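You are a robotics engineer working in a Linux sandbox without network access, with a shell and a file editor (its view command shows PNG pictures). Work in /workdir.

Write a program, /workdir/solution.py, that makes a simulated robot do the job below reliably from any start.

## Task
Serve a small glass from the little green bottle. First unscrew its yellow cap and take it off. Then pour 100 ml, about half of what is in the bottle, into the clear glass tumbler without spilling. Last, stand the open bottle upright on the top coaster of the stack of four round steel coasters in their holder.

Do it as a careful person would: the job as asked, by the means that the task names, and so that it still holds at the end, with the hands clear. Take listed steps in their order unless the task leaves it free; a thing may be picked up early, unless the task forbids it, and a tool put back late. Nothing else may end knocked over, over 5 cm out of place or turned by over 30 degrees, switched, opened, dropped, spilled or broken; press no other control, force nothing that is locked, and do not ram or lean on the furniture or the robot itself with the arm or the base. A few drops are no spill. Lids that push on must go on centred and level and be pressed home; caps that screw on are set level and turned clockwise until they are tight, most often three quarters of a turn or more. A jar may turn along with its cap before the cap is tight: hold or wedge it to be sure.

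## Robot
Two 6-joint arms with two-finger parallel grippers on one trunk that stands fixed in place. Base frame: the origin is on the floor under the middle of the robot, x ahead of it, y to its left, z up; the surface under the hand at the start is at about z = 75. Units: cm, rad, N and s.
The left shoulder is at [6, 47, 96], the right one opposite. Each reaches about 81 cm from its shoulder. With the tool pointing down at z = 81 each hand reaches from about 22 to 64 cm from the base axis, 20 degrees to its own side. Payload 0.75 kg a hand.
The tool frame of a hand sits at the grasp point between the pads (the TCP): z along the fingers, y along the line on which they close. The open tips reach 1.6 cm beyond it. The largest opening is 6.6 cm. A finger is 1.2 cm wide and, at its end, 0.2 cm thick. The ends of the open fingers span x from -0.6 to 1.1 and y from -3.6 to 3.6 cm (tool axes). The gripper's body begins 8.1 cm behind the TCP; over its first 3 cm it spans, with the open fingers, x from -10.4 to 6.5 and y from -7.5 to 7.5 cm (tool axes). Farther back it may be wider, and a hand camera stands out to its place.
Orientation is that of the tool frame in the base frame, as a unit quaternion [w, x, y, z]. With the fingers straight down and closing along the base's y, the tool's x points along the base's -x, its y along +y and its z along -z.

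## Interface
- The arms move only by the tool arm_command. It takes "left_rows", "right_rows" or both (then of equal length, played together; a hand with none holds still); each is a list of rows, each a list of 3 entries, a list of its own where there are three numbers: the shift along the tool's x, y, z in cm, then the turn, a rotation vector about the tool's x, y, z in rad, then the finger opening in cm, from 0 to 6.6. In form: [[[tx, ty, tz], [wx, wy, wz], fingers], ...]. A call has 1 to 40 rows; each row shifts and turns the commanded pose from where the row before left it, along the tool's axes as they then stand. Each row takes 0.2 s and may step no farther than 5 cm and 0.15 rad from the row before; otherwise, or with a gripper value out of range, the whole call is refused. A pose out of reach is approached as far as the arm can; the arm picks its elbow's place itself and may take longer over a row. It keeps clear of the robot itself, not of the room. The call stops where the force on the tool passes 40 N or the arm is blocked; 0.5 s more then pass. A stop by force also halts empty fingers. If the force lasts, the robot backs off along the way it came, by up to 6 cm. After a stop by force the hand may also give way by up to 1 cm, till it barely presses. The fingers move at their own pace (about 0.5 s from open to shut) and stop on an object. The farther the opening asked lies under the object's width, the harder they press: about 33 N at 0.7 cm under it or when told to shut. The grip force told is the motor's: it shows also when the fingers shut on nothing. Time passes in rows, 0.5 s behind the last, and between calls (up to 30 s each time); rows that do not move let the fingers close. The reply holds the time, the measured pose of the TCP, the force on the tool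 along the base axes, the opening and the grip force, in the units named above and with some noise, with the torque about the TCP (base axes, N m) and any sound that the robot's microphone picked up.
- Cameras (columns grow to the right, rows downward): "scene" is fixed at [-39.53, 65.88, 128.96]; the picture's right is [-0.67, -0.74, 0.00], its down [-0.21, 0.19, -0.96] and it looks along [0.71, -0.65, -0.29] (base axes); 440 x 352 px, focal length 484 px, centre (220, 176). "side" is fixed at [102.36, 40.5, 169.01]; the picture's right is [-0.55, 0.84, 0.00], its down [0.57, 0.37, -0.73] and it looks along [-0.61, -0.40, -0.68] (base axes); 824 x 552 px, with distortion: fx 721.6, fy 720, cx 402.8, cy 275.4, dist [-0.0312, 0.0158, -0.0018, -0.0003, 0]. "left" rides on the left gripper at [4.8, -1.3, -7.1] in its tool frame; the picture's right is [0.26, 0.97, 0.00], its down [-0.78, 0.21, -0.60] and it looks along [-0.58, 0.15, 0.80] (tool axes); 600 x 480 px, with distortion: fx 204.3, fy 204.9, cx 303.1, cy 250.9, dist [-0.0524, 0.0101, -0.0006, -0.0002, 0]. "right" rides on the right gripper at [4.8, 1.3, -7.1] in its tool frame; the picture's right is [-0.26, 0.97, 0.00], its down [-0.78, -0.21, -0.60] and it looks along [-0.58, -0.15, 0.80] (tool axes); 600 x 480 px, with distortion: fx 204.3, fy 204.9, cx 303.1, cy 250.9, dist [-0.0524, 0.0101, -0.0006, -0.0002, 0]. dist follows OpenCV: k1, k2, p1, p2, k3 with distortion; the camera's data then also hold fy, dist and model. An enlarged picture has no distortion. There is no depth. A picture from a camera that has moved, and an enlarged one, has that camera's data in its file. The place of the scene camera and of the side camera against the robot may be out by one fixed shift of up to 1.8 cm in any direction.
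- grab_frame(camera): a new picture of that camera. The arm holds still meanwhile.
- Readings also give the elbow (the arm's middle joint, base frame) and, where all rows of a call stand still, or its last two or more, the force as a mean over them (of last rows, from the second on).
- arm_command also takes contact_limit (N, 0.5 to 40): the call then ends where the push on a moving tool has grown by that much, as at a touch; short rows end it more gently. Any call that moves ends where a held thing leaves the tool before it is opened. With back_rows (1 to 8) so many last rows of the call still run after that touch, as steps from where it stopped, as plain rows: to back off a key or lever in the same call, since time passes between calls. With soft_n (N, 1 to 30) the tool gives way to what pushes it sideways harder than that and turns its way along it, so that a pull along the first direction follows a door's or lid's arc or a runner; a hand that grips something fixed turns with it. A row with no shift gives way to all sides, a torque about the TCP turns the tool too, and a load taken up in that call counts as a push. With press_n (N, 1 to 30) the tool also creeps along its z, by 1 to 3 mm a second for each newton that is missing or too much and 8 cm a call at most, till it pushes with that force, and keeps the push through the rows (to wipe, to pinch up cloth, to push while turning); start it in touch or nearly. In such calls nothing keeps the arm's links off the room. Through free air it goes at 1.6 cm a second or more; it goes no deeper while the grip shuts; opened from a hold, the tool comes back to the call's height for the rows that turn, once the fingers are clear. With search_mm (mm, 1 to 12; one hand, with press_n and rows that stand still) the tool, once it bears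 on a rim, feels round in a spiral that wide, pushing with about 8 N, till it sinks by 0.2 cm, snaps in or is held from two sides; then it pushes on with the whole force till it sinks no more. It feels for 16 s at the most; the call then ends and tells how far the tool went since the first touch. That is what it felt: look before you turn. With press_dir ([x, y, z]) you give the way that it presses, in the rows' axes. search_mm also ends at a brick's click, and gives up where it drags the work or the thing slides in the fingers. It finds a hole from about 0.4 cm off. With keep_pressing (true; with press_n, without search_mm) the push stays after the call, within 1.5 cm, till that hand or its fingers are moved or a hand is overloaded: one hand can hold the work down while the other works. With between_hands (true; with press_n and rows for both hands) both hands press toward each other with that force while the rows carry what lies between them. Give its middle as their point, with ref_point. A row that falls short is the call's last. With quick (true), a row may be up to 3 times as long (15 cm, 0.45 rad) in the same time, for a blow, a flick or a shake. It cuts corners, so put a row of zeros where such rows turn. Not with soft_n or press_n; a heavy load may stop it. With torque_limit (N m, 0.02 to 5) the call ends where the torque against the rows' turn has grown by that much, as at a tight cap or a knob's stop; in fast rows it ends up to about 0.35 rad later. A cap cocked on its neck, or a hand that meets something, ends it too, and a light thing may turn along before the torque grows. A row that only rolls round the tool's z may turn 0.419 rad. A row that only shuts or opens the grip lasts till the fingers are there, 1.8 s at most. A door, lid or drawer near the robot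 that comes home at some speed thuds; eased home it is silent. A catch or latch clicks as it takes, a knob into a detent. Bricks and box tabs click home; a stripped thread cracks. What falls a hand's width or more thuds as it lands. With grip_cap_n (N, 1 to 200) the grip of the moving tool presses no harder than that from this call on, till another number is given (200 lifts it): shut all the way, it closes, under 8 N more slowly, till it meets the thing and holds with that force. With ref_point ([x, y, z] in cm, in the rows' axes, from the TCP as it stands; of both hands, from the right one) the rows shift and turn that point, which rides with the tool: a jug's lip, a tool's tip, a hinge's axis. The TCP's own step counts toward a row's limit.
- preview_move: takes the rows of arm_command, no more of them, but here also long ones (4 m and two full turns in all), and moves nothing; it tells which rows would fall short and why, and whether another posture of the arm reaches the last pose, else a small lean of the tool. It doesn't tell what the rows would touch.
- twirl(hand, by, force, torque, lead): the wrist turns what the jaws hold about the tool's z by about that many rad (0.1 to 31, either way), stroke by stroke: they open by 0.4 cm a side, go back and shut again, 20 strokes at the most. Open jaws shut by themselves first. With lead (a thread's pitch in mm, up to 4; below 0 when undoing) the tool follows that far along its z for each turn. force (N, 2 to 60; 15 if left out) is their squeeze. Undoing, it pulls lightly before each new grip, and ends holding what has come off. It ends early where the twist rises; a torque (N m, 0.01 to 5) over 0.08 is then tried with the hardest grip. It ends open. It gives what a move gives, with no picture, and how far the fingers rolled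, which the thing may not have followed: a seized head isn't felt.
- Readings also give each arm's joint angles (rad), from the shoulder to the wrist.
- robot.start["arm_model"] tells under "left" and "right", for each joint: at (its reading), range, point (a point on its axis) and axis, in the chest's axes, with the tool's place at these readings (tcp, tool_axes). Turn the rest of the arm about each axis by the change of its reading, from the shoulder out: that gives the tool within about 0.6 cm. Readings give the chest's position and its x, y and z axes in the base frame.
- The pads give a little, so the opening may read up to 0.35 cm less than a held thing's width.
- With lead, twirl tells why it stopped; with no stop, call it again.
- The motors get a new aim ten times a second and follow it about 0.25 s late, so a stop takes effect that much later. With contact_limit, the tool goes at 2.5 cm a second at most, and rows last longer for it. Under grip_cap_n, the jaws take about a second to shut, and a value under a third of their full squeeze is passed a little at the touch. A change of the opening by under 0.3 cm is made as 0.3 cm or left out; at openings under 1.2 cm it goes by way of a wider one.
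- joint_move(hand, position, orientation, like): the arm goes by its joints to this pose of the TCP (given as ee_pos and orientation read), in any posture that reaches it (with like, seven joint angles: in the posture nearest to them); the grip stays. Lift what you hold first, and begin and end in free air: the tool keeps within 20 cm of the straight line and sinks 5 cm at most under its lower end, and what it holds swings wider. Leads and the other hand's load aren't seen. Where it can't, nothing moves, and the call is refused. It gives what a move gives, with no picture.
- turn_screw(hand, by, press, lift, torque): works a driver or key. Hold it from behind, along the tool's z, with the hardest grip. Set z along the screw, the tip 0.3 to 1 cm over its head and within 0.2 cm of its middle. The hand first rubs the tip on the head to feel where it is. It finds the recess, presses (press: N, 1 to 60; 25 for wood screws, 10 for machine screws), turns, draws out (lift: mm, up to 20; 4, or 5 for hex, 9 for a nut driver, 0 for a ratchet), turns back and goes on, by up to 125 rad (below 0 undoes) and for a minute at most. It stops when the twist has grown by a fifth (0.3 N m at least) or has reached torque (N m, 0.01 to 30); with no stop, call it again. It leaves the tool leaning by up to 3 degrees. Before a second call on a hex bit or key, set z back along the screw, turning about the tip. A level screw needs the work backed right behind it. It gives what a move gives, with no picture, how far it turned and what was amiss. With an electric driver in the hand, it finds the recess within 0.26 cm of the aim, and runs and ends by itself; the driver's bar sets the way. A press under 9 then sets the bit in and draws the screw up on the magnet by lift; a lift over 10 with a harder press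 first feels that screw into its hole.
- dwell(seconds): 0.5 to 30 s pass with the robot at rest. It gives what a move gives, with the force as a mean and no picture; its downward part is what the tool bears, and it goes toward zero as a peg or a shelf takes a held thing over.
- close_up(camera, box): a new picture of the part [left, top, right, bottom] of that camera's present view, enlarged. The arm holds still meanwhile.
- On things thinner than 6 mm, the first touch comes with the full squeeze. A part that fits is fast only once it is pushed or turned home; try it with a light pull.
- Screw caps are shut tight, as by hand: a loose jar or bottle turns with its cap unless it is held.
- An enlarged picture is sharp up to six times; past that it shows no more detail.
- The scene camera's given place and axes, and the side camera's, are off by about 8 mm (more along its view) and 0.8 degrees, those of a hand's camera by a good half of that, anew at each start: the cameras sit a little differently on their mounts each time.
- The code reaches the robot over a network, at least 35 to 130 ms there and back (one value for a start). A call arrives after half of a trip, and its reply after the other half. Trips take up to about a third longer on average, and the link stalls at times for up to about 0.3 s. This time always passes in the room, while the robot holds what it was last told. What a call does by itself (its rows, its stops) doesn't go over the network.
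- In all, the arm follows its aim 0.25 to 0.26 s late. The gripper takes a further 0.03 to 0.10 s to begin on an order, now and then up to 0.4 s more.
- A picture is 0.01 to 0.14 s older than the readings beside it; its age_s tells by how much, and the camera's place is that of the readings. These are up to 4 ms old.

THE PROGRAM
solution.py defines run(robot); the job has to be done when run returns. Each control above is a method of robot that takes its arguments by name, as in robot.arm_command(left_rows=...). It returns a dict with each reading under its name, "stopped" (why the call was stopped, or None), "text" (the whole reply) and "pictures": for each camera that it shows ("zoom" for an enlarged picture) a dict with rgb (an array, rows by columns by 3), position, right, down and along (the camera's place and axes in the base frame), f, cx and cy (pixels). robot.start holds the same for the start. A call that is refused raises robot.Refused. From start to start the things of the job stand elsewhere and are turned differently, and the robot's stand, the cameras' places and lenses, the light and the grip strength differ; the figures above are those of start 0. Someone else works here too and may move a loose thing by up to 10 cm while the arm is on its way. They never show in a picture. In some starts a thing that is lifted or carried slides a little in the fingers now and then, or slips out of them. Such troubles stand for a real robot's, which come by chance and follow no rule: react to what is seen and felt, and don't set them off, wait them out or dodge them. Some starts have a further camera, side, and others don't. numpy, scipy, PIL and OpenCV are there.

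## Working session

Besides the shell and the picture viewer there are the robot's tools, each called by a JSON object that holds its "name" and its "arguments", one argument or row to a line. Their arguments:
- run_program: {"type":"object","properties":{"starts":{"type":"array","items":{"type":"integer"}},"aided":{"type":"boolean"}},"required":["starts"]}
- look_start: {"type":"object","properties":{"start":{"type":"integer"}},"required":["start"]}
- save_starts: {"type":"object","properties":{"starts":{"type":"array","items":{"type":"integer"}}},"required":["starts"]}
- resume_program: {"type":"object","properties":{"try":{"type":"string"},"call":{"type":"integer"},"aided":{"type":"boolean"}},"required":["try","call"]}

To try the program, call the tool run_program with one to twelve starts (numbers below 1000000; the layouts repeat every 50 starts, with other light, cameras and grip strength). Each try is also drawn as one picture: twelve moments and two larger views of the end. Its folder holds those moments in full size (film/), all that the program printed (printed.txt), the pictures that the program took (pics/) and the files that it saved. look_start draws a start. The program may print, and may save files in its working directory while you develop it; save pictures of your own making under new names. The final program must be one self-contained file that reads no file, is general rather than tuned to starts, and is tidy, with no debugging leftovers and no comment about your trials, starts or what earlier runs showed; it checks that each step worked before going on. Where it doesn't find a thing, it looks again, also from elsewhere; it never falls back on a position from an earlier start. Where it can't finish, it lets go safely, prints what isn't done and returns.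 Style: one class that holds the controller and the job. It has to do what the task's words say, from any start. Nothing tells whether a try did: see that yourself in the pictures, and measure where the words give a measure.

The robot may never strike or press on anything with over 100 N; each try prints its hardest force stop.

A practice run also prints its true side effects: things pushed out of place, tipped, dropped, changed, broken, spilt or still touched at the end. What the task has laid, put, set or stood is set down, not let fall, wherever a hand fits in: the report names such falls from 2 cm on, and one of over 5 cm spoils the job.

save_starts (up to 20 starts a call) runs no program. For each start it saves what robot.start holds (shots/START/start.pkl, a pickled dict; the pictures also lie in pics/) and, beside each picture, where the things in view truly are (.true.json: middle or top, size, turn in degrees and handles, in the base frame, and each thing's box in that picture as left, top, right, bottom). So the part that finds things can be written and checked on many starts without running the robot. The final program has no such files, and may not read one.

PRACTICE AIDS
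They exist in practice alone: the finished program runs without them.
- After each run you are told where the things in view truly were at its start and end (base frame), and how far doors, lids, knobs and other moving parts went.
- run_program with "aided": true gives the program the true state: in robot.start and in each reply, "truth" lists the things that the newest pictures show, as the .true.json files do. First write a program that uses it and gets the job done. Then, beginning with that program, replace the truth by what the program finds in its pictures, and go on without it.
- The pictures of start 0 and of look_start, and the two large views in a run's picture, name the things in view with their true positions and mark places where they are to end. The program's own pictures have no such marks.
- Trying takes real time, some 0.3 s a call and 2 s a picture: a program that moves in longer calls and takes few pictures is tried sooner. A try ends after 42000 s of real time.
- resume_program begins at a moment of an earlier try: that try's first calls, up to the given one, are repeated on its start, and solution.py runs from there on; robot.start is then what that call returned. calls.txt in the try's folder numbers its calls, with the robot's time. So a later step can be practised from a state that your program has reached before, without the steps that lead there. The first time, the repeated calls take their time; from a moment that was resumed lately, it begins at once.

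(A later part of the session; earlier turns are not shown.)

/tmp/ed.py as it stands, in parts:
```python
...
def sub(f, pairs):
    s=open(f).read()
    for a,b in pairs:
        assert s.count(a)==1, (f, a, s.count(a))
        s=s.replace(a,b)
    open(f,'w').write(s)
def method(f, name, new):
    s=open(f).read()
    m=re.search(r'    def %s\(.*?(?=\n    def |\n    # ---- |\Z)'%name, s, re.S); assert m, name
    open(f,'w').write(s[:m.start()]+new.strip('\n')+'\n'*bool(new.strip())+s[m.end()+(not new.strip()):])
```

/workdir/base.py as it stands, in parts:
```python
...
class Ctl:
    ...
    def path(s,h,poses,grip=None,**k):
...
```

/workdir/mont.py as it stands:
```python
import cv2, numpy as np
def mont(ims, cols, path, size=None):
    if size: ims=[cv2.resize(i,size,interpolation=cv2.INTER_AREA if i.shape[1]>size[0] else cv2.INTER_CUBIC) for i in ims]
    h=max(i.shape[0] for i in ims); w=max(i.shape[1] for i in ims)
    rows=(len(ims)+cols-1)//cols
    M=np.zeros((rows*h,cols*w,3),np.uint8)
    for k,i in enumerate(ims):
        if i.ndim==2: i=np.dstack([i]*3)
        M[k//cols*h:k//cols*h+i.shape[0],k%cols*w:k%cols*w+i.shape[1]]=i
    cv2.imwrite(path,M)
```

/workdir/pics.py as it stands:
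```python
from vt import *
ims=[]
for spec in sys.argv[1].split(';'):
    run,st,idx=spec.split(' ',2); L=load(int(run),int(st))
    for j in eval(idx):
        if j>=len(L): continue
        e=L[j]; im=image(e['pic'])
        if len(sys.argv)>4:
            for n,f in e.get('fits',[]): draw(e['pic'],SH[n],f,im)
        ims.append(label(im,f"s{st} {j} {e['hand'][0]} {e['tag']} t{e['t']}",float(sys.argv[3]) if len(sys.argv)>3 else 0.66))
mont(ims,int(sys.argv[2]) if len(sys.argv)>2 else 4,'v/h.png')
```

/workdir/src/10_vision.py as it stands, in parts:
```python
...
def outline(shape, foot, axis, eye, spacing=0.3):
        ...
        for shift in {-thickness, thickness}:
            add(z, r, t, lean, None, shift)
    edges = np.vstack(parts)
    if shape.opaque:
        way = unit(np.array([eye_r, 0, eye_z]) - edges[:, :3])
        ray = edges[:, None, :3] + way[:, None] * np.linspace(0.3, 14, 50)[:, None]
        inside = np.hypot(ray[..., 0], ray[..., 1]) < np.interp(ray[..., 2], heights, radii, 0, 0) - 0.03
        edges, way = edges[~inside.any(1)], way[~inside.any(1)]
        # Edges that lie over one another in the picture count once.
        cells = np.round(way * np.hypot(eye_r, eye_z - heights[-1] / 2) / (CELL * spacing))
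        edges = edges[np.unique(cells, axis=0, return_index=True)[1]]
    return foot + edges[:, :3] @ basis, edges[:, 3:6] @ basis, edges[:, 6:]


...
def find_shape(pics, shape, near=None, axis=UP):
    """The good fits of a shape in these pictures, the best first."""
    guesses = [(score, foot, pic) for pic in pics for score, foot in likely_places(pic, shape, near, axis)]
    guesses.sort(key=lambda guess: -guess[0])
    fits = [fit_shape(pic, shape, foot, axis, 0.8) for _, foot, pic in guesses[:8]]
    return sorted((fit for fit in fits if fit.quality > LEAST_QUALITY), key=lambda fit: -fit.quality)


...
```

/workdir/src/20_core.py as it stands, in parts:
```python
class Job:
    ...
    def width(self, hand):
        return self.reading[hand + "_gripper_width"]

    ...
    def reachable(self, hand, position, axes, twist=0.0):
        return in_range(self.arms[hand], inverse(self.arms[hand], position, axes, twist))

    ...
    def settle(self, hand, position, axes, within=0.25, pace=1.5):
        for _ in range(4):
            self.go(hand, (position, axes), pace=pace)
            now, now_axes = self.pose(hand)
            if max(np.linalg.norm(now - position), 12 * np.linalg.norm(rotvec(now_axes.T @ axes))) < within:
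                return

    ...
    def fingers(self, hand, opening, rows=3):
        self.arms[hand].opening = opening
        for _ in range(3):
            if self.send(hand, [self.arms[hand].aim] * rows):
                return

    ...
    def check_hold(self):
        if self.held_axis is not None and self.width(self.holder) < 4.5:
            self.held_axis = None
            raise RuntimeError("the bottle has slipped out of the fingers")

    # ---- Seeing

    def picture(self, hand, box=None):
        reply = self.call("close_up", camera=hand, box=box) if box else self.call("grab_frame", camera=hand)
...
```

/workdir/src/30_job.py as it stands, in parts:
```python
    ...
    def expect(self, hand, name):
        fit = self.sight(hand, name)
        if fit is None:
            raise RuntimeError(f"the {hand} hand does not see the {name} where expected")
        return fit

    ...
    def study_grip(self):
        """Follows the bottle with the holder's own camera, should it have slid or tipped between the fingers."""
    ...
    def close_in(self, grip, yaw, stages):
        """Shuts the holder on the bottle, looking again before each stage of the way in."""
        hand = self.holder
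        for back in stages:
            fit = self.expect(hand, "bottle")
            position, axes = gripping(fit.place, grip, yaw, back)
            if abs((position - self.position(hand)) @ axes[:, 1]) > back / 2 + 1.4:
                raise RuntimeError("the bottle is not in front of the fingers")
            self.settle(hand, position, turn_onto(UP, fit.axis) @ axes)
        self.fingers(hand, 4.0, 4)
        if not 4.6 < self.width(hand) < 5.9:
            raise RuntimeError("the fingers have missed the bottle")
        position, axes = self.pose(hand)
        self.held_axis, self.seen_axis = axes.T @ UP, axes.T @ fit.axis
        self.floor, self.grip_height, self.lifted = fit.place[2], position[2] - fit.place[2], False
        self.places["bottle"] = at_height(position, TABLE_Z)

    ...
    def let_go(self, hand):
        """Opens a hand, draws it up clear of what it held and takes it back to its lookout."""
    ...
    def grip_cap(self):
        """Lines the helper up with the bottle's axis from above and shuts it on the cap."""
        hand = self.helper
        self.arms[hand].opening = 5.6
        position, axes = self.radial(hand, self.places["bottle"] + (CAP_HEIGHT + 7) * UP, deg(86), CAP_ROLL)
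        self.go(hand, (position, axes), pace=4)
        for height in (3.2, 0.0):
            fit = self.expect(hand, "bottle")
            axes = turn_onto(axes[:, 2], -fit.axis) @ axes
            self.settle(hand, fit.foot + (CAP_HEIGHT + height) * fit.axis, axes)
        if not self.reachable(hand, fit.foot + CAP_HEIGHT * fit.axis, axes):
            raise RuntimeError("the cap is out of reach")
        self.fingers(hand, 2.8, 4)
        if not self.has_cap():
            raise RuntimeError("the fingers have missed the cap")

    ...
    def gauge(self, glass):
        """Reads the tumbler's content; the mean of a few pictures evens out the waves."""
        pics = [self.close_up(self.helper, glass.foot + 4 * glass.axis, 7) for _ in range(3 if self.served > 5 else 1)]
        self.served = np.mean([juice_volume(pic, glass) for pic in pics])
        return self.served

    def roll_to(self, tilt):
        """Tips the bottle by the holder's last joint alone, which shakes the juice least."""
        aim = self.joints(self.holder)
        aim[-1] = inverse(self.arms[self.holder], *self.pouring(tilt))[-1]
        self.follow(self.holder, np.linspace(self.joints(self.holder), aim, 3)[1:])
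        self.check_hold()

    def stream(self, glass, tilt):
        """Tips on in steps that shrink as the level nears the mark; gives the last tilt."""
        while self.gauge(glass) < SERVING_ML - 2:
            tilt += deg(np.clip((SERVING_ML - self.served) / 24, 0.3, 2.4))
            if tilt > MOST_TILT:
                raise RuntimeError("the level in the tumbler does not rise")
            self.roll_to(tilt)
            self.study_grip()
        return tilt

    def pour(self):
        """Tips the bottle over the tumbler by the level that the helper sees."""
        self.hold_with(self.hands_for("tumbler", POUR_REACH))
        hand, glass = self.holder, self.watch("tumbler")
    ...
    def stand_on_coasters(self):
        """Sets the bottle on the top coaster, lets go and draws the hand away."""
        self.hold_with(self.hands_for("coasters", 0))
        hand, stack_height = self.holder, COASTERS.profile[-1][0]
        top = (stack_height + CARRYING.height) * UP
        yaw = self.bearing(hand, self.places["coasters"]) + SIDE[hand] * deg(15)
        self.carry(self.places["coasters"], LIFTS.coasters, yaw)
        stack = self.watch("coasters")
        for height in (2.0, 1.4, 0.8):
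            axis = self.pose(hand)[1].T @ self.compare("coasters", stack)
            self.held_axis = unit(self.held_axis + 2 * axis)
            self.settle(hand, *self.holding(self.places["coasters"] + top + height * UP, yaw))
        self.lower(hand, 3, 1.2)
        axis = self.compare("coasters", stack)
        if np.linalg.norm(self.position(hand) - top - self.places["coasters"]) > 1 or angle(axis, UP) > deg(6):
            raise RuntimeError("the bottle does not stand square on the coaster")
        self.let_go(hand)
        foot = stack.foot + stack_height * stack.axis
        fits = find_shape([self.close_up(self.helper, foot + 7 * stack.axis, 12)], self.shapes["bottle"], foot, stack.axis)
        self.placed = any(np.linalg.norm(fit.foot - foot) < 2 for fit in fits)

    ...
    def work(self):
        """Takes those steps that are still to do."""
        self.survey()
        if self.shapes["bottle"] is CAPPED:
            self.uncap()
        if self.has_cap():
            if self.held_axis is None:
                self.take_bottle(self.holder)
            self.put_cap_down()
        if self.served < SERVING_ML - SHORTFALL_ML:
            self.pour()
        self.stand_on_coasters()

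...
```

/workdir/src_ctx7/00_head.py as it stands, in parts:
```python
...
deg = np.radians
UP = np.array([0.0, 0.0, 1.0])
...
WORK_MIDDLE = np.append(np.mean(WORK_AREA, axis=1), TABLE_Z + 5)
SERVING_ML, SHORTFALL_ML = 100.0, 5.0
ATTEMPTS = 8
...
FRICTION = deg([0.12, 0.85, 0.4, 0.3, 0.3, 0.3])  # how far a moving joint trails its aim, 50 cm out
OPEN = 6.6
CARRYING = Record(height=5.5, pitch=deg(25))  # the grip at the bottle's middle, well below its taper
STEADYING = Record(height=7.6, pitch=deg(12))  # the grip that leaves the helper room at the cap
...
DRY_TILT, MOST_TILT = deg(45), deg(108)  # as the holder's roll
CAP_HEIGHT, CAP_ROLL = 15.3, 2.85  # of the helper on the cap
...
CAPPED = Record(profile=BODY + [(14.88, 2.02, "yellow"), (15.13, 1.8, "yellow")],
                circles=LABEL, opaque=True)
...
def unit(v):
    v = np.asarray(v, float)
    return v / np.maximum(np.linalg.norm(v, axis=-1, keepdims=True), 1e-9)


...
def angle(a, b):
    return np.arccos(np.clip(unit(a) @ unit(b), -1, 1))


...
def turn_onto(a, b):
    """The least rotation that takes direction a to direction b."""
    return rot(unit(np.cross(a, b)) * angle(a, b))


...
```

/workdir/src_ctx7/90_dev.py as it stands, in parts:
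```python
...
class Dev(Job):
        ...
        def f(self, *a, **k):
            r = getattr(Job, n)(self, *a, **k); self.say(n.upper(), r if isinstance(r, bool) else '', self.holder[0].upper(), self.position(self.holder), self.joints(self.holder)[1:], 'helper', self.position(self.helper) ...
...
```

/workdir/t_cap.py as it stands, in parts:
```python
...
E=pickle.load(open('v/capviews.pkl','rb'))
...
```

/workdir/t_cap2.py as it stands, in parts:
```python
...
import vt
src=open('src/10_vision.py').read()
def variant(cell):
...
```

View /workdir/v/h.png

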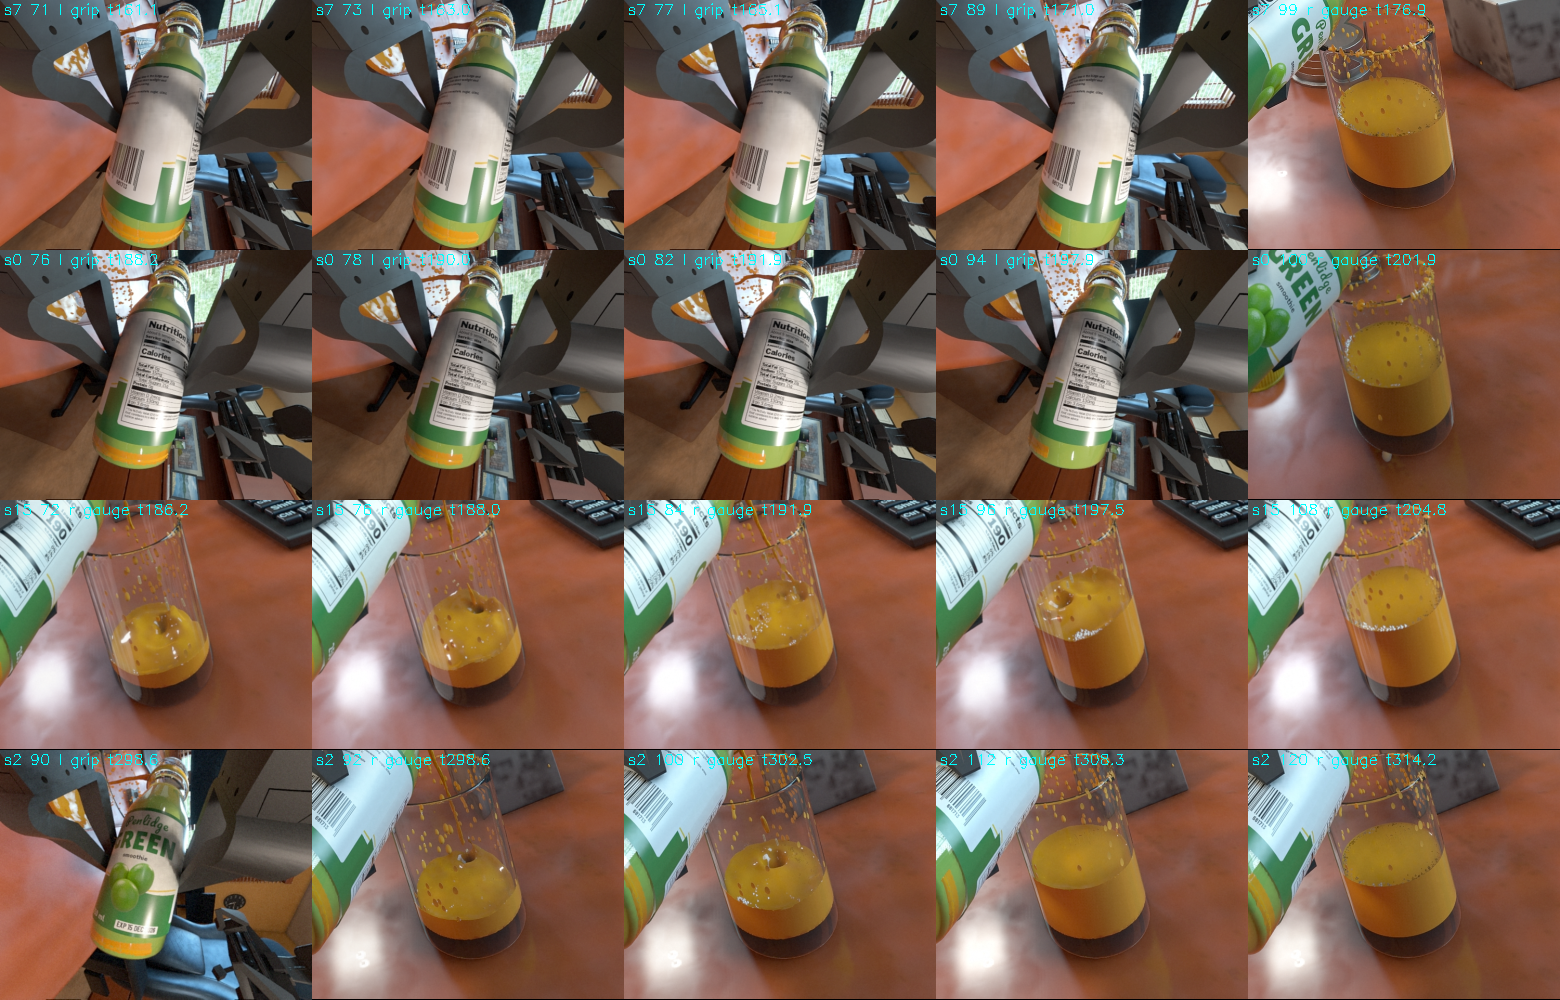

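```bash
cd /workdir && ls runs/023_start0/film/ && python3 -c "
import cv2,glob,numpy as np
from mont import mont
ims=[]
for s in (0,7):
    fs=sorted(glob.glob(f'runs/023_start{s}/film/*.png')); print([ (f.split('/')[-1],cv2.imread(f).shape) for f in fs][:3])
"; python3 pics.py "23 7 [70,72,75,79,83,87];23 0 [75,77,80,84,88,100]" 6 0.44
```

```text
00_0s.png
01_34s.png
02_45s.png
03_66s.png
04_82s.png
05_102s.png
06_119s.png
07_142s.png
08_158s.png
09_185s.png
10_207s.png
11_242s.png
[('00_0s.png', (400, 640, 3)), ('01_34s.png', (400, 640, 3)), ('02_45s.png', (400, 640, 3))]
[('00_0s.png', (400, 640, 3)), ('01_27s.png', (400, 640, 3)), ('02_45s.png', (400, 640, 3))]
```

View /workdir/v/h.png

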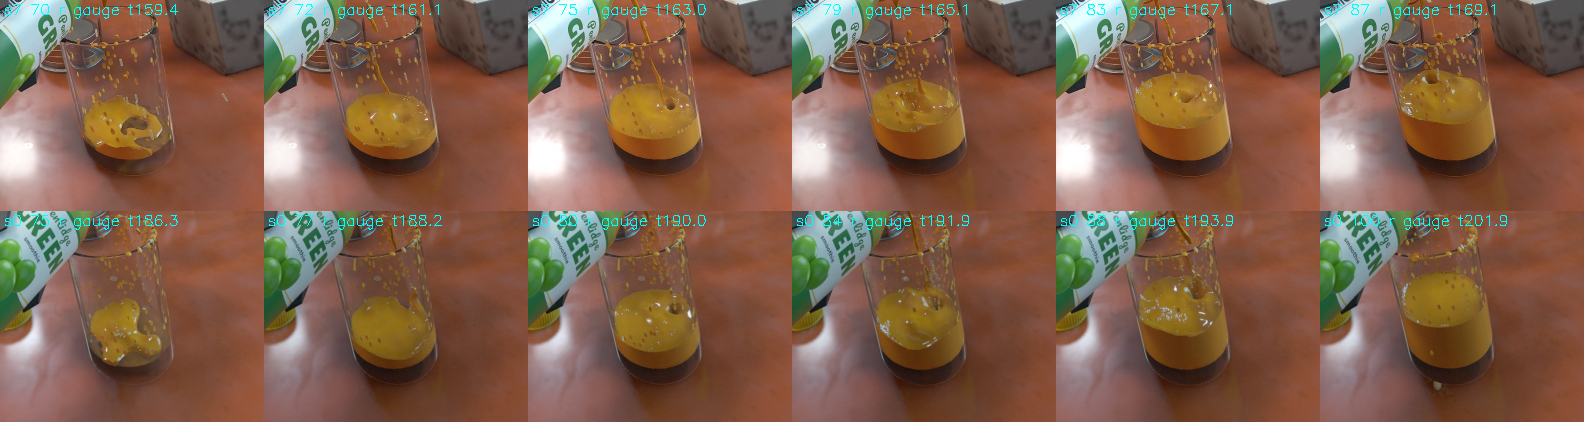

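View /workdir/runs/023_start0/film.png

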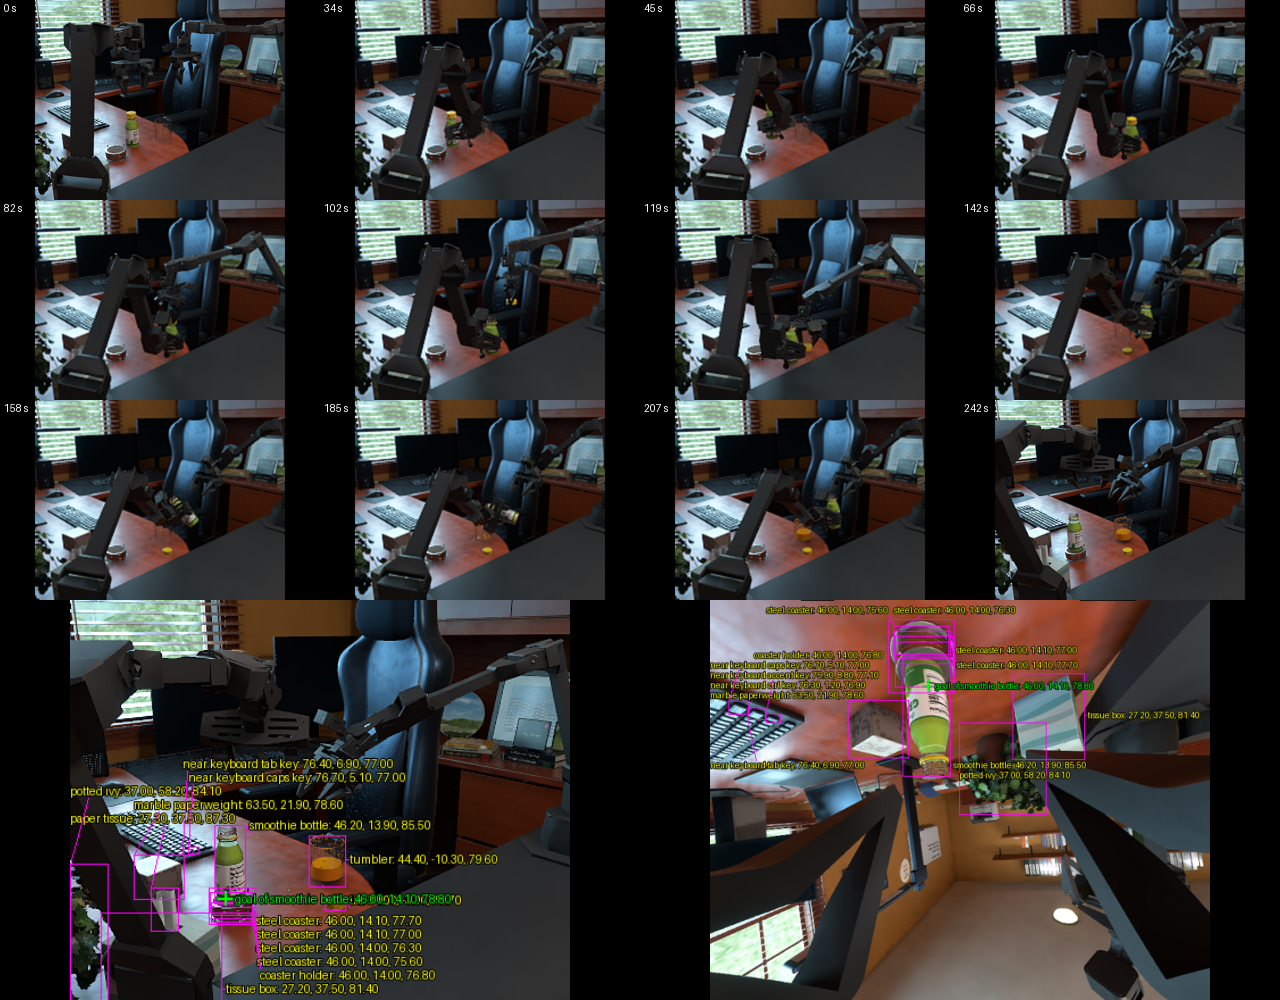

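```bash
cd /workdir && cat > /tmp/e3.py <<'EOF'
import sys; sys.path.insert(0,'/tmp')
from ed import *
sub('src/10_vision.py',[
('''        # Edges that lie over one another in the picture count once.
        cells = np.round(way * np.hypot(eye_r, eye_z - heights[-1] / 2) / (CELL * spacing))
        edges = edges[np.unique(cells, axis=0, return_index=True)[1]]
''','''        if eye_z > 2.5 * eye_r:  # seen from above, many edges lie over one another: they count once
            cells = np.round(way * (eye_z - heights[-1] / 2) / (1.3 * spacing))
            edges = edges[np.unique(cells, axis=0, return_index=True)[1]]
''')])
sub('src/00_head.py',[('SERVING_ML, SHORTFALL_ML = 100.0, 5.0','SERVING_ML, SHORTFALL_ML = 100.0, 7.0')])
sub('src/20_core.py',[('''            raise RuntimeError("the bottle has slipped out of the fingers")
''','''            raise RuntimeError("the bottle has slipped out of the fingers")
        if self.width(self.helper) < CAP_GRIP + 0.3:
            self.fingers(self.helper, 5.6)
            raise RuntimeError("the cap has slipped out of the fingers")
''')])
sub('src/00_head.py',[('OPEN = 6.6\n','OPEN, BOTTLE_GRIP, CAP_GRIP = 6.6, 4.0, 2.8  # openings asked of the fingers\n')])
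sub('src/30_job.py',[('self.fingers(hand, 4.0, 4)','self.fingers(hand, BOTTLE_GRIP, 4)'),('self.fingers(hand, 2.8, 4)','self.fingers(hand, CAP_GRIP, 4)'),
('''        for height in (3.2, 0.0):
            fit = self.expect(hand, "bottle")
            axes = turn_onto(axes[:, 2], -fit.axis) @ axes
            self.settle(hand, fit.foot + (CAP_HEIGHT + height) * fit.axis, axes)
        if not self.reachable(hand, fit.foot + CAP_HEIGHT * fit.axis, axes):
''','''        axis = np.zeros(3)
        for height in (3.2, 0.0):
            fit = self.expect(hand, "bottle")
            axis = unit(axis + 1.5 * fit.axis)
            axes = turn_onto(axes[:, 2], -axis) @ axes
            position = fit.foot + (CAP_HEIGHT - 1) * fit.axis + (1 + height) * axis
            self.settle(hand, position, axes)
        if not self.reachable(hand, position, axes):
'''),
('''        self.let_go(hand)
        foot = stack''','''        self.placed = True
        self.let_go(hand)
        foot = stack'''),
('''        """Takes those steps that are still to do."""
''','''        """Takes those steps that are still to do."""
        if self.placed:
            return
'''),
])
method('src/30_job.py','stream','''
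    def stream(self, glass, tilt):
        """Tips on in steps that shrink as the level nears the mark; gives the last tilt."""
        before = self.served
        while self.gauge(glass) < SERVING_ML - 3.5:
            expected, before = self.served + (self.served - before) / 2, self.served
            tilt += deg(np.clip((SERVING_ML - expected) / 24, 0.15, 2.4))
            if tilt > MOST_TILT:
                raise RuntimeError("the level in the tumbler does not rise")
            self.roll_to(tilt)
            self.study_grip()
        return tilt
''')
EOF
python3 /tmp/e3.py && python3 - <<'EOF'
import builtins
from t_cap import *
rows=[]
for e in E:
    pic=e['pic']; near=e['places']['bottle']; p=pic['position']-near
    fits=[f for f in find_shape([pic],CAPPED,near) if angle(f.axis,UP)<deg(10)]
    f=fits[0]; rows.append(np.r_[np.degrees(f.axis[:2]),f.quality,p[2]/np.hypot(*p[:2])])
R=np.array(rows)
pairs=[(i,i+1) for i in range(len(E)-1) if E[i]['id'].split(':')[0]==E[i+1]['id'].split(':')[0] and int(E[i]['id'].split(':')[1])+1==int(E[i+1]['id'].split(':')[1]) and E[i+1]['id']!='023_start2:23']
d=np.array([np.linalg.norm(R[i,:2]-R[j,:2]) for i,j in pairs]); print(np.sort(d).round(1), np.sort(R[:,3])[:5], np.sort(R[:,2])[:4])
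EOF
python3 t_plan.py | grep -c ERR; ./mk.sh exp_wet.py
```

```text
[0.1 0.1 0.1 0.3 0.3 0.5 0.7 0.8 0.9 1.  1.1 1.2 1.2 1.2 1.3 1.3 1.3 1.3 1.5 1.5 1.7 1.8 1.8 1.9 1.9 2.1] [3.88 4.55 4.58 4.65 4.67] [0.54 0.55 0.55 0.55]
0
1153 solution.py
```

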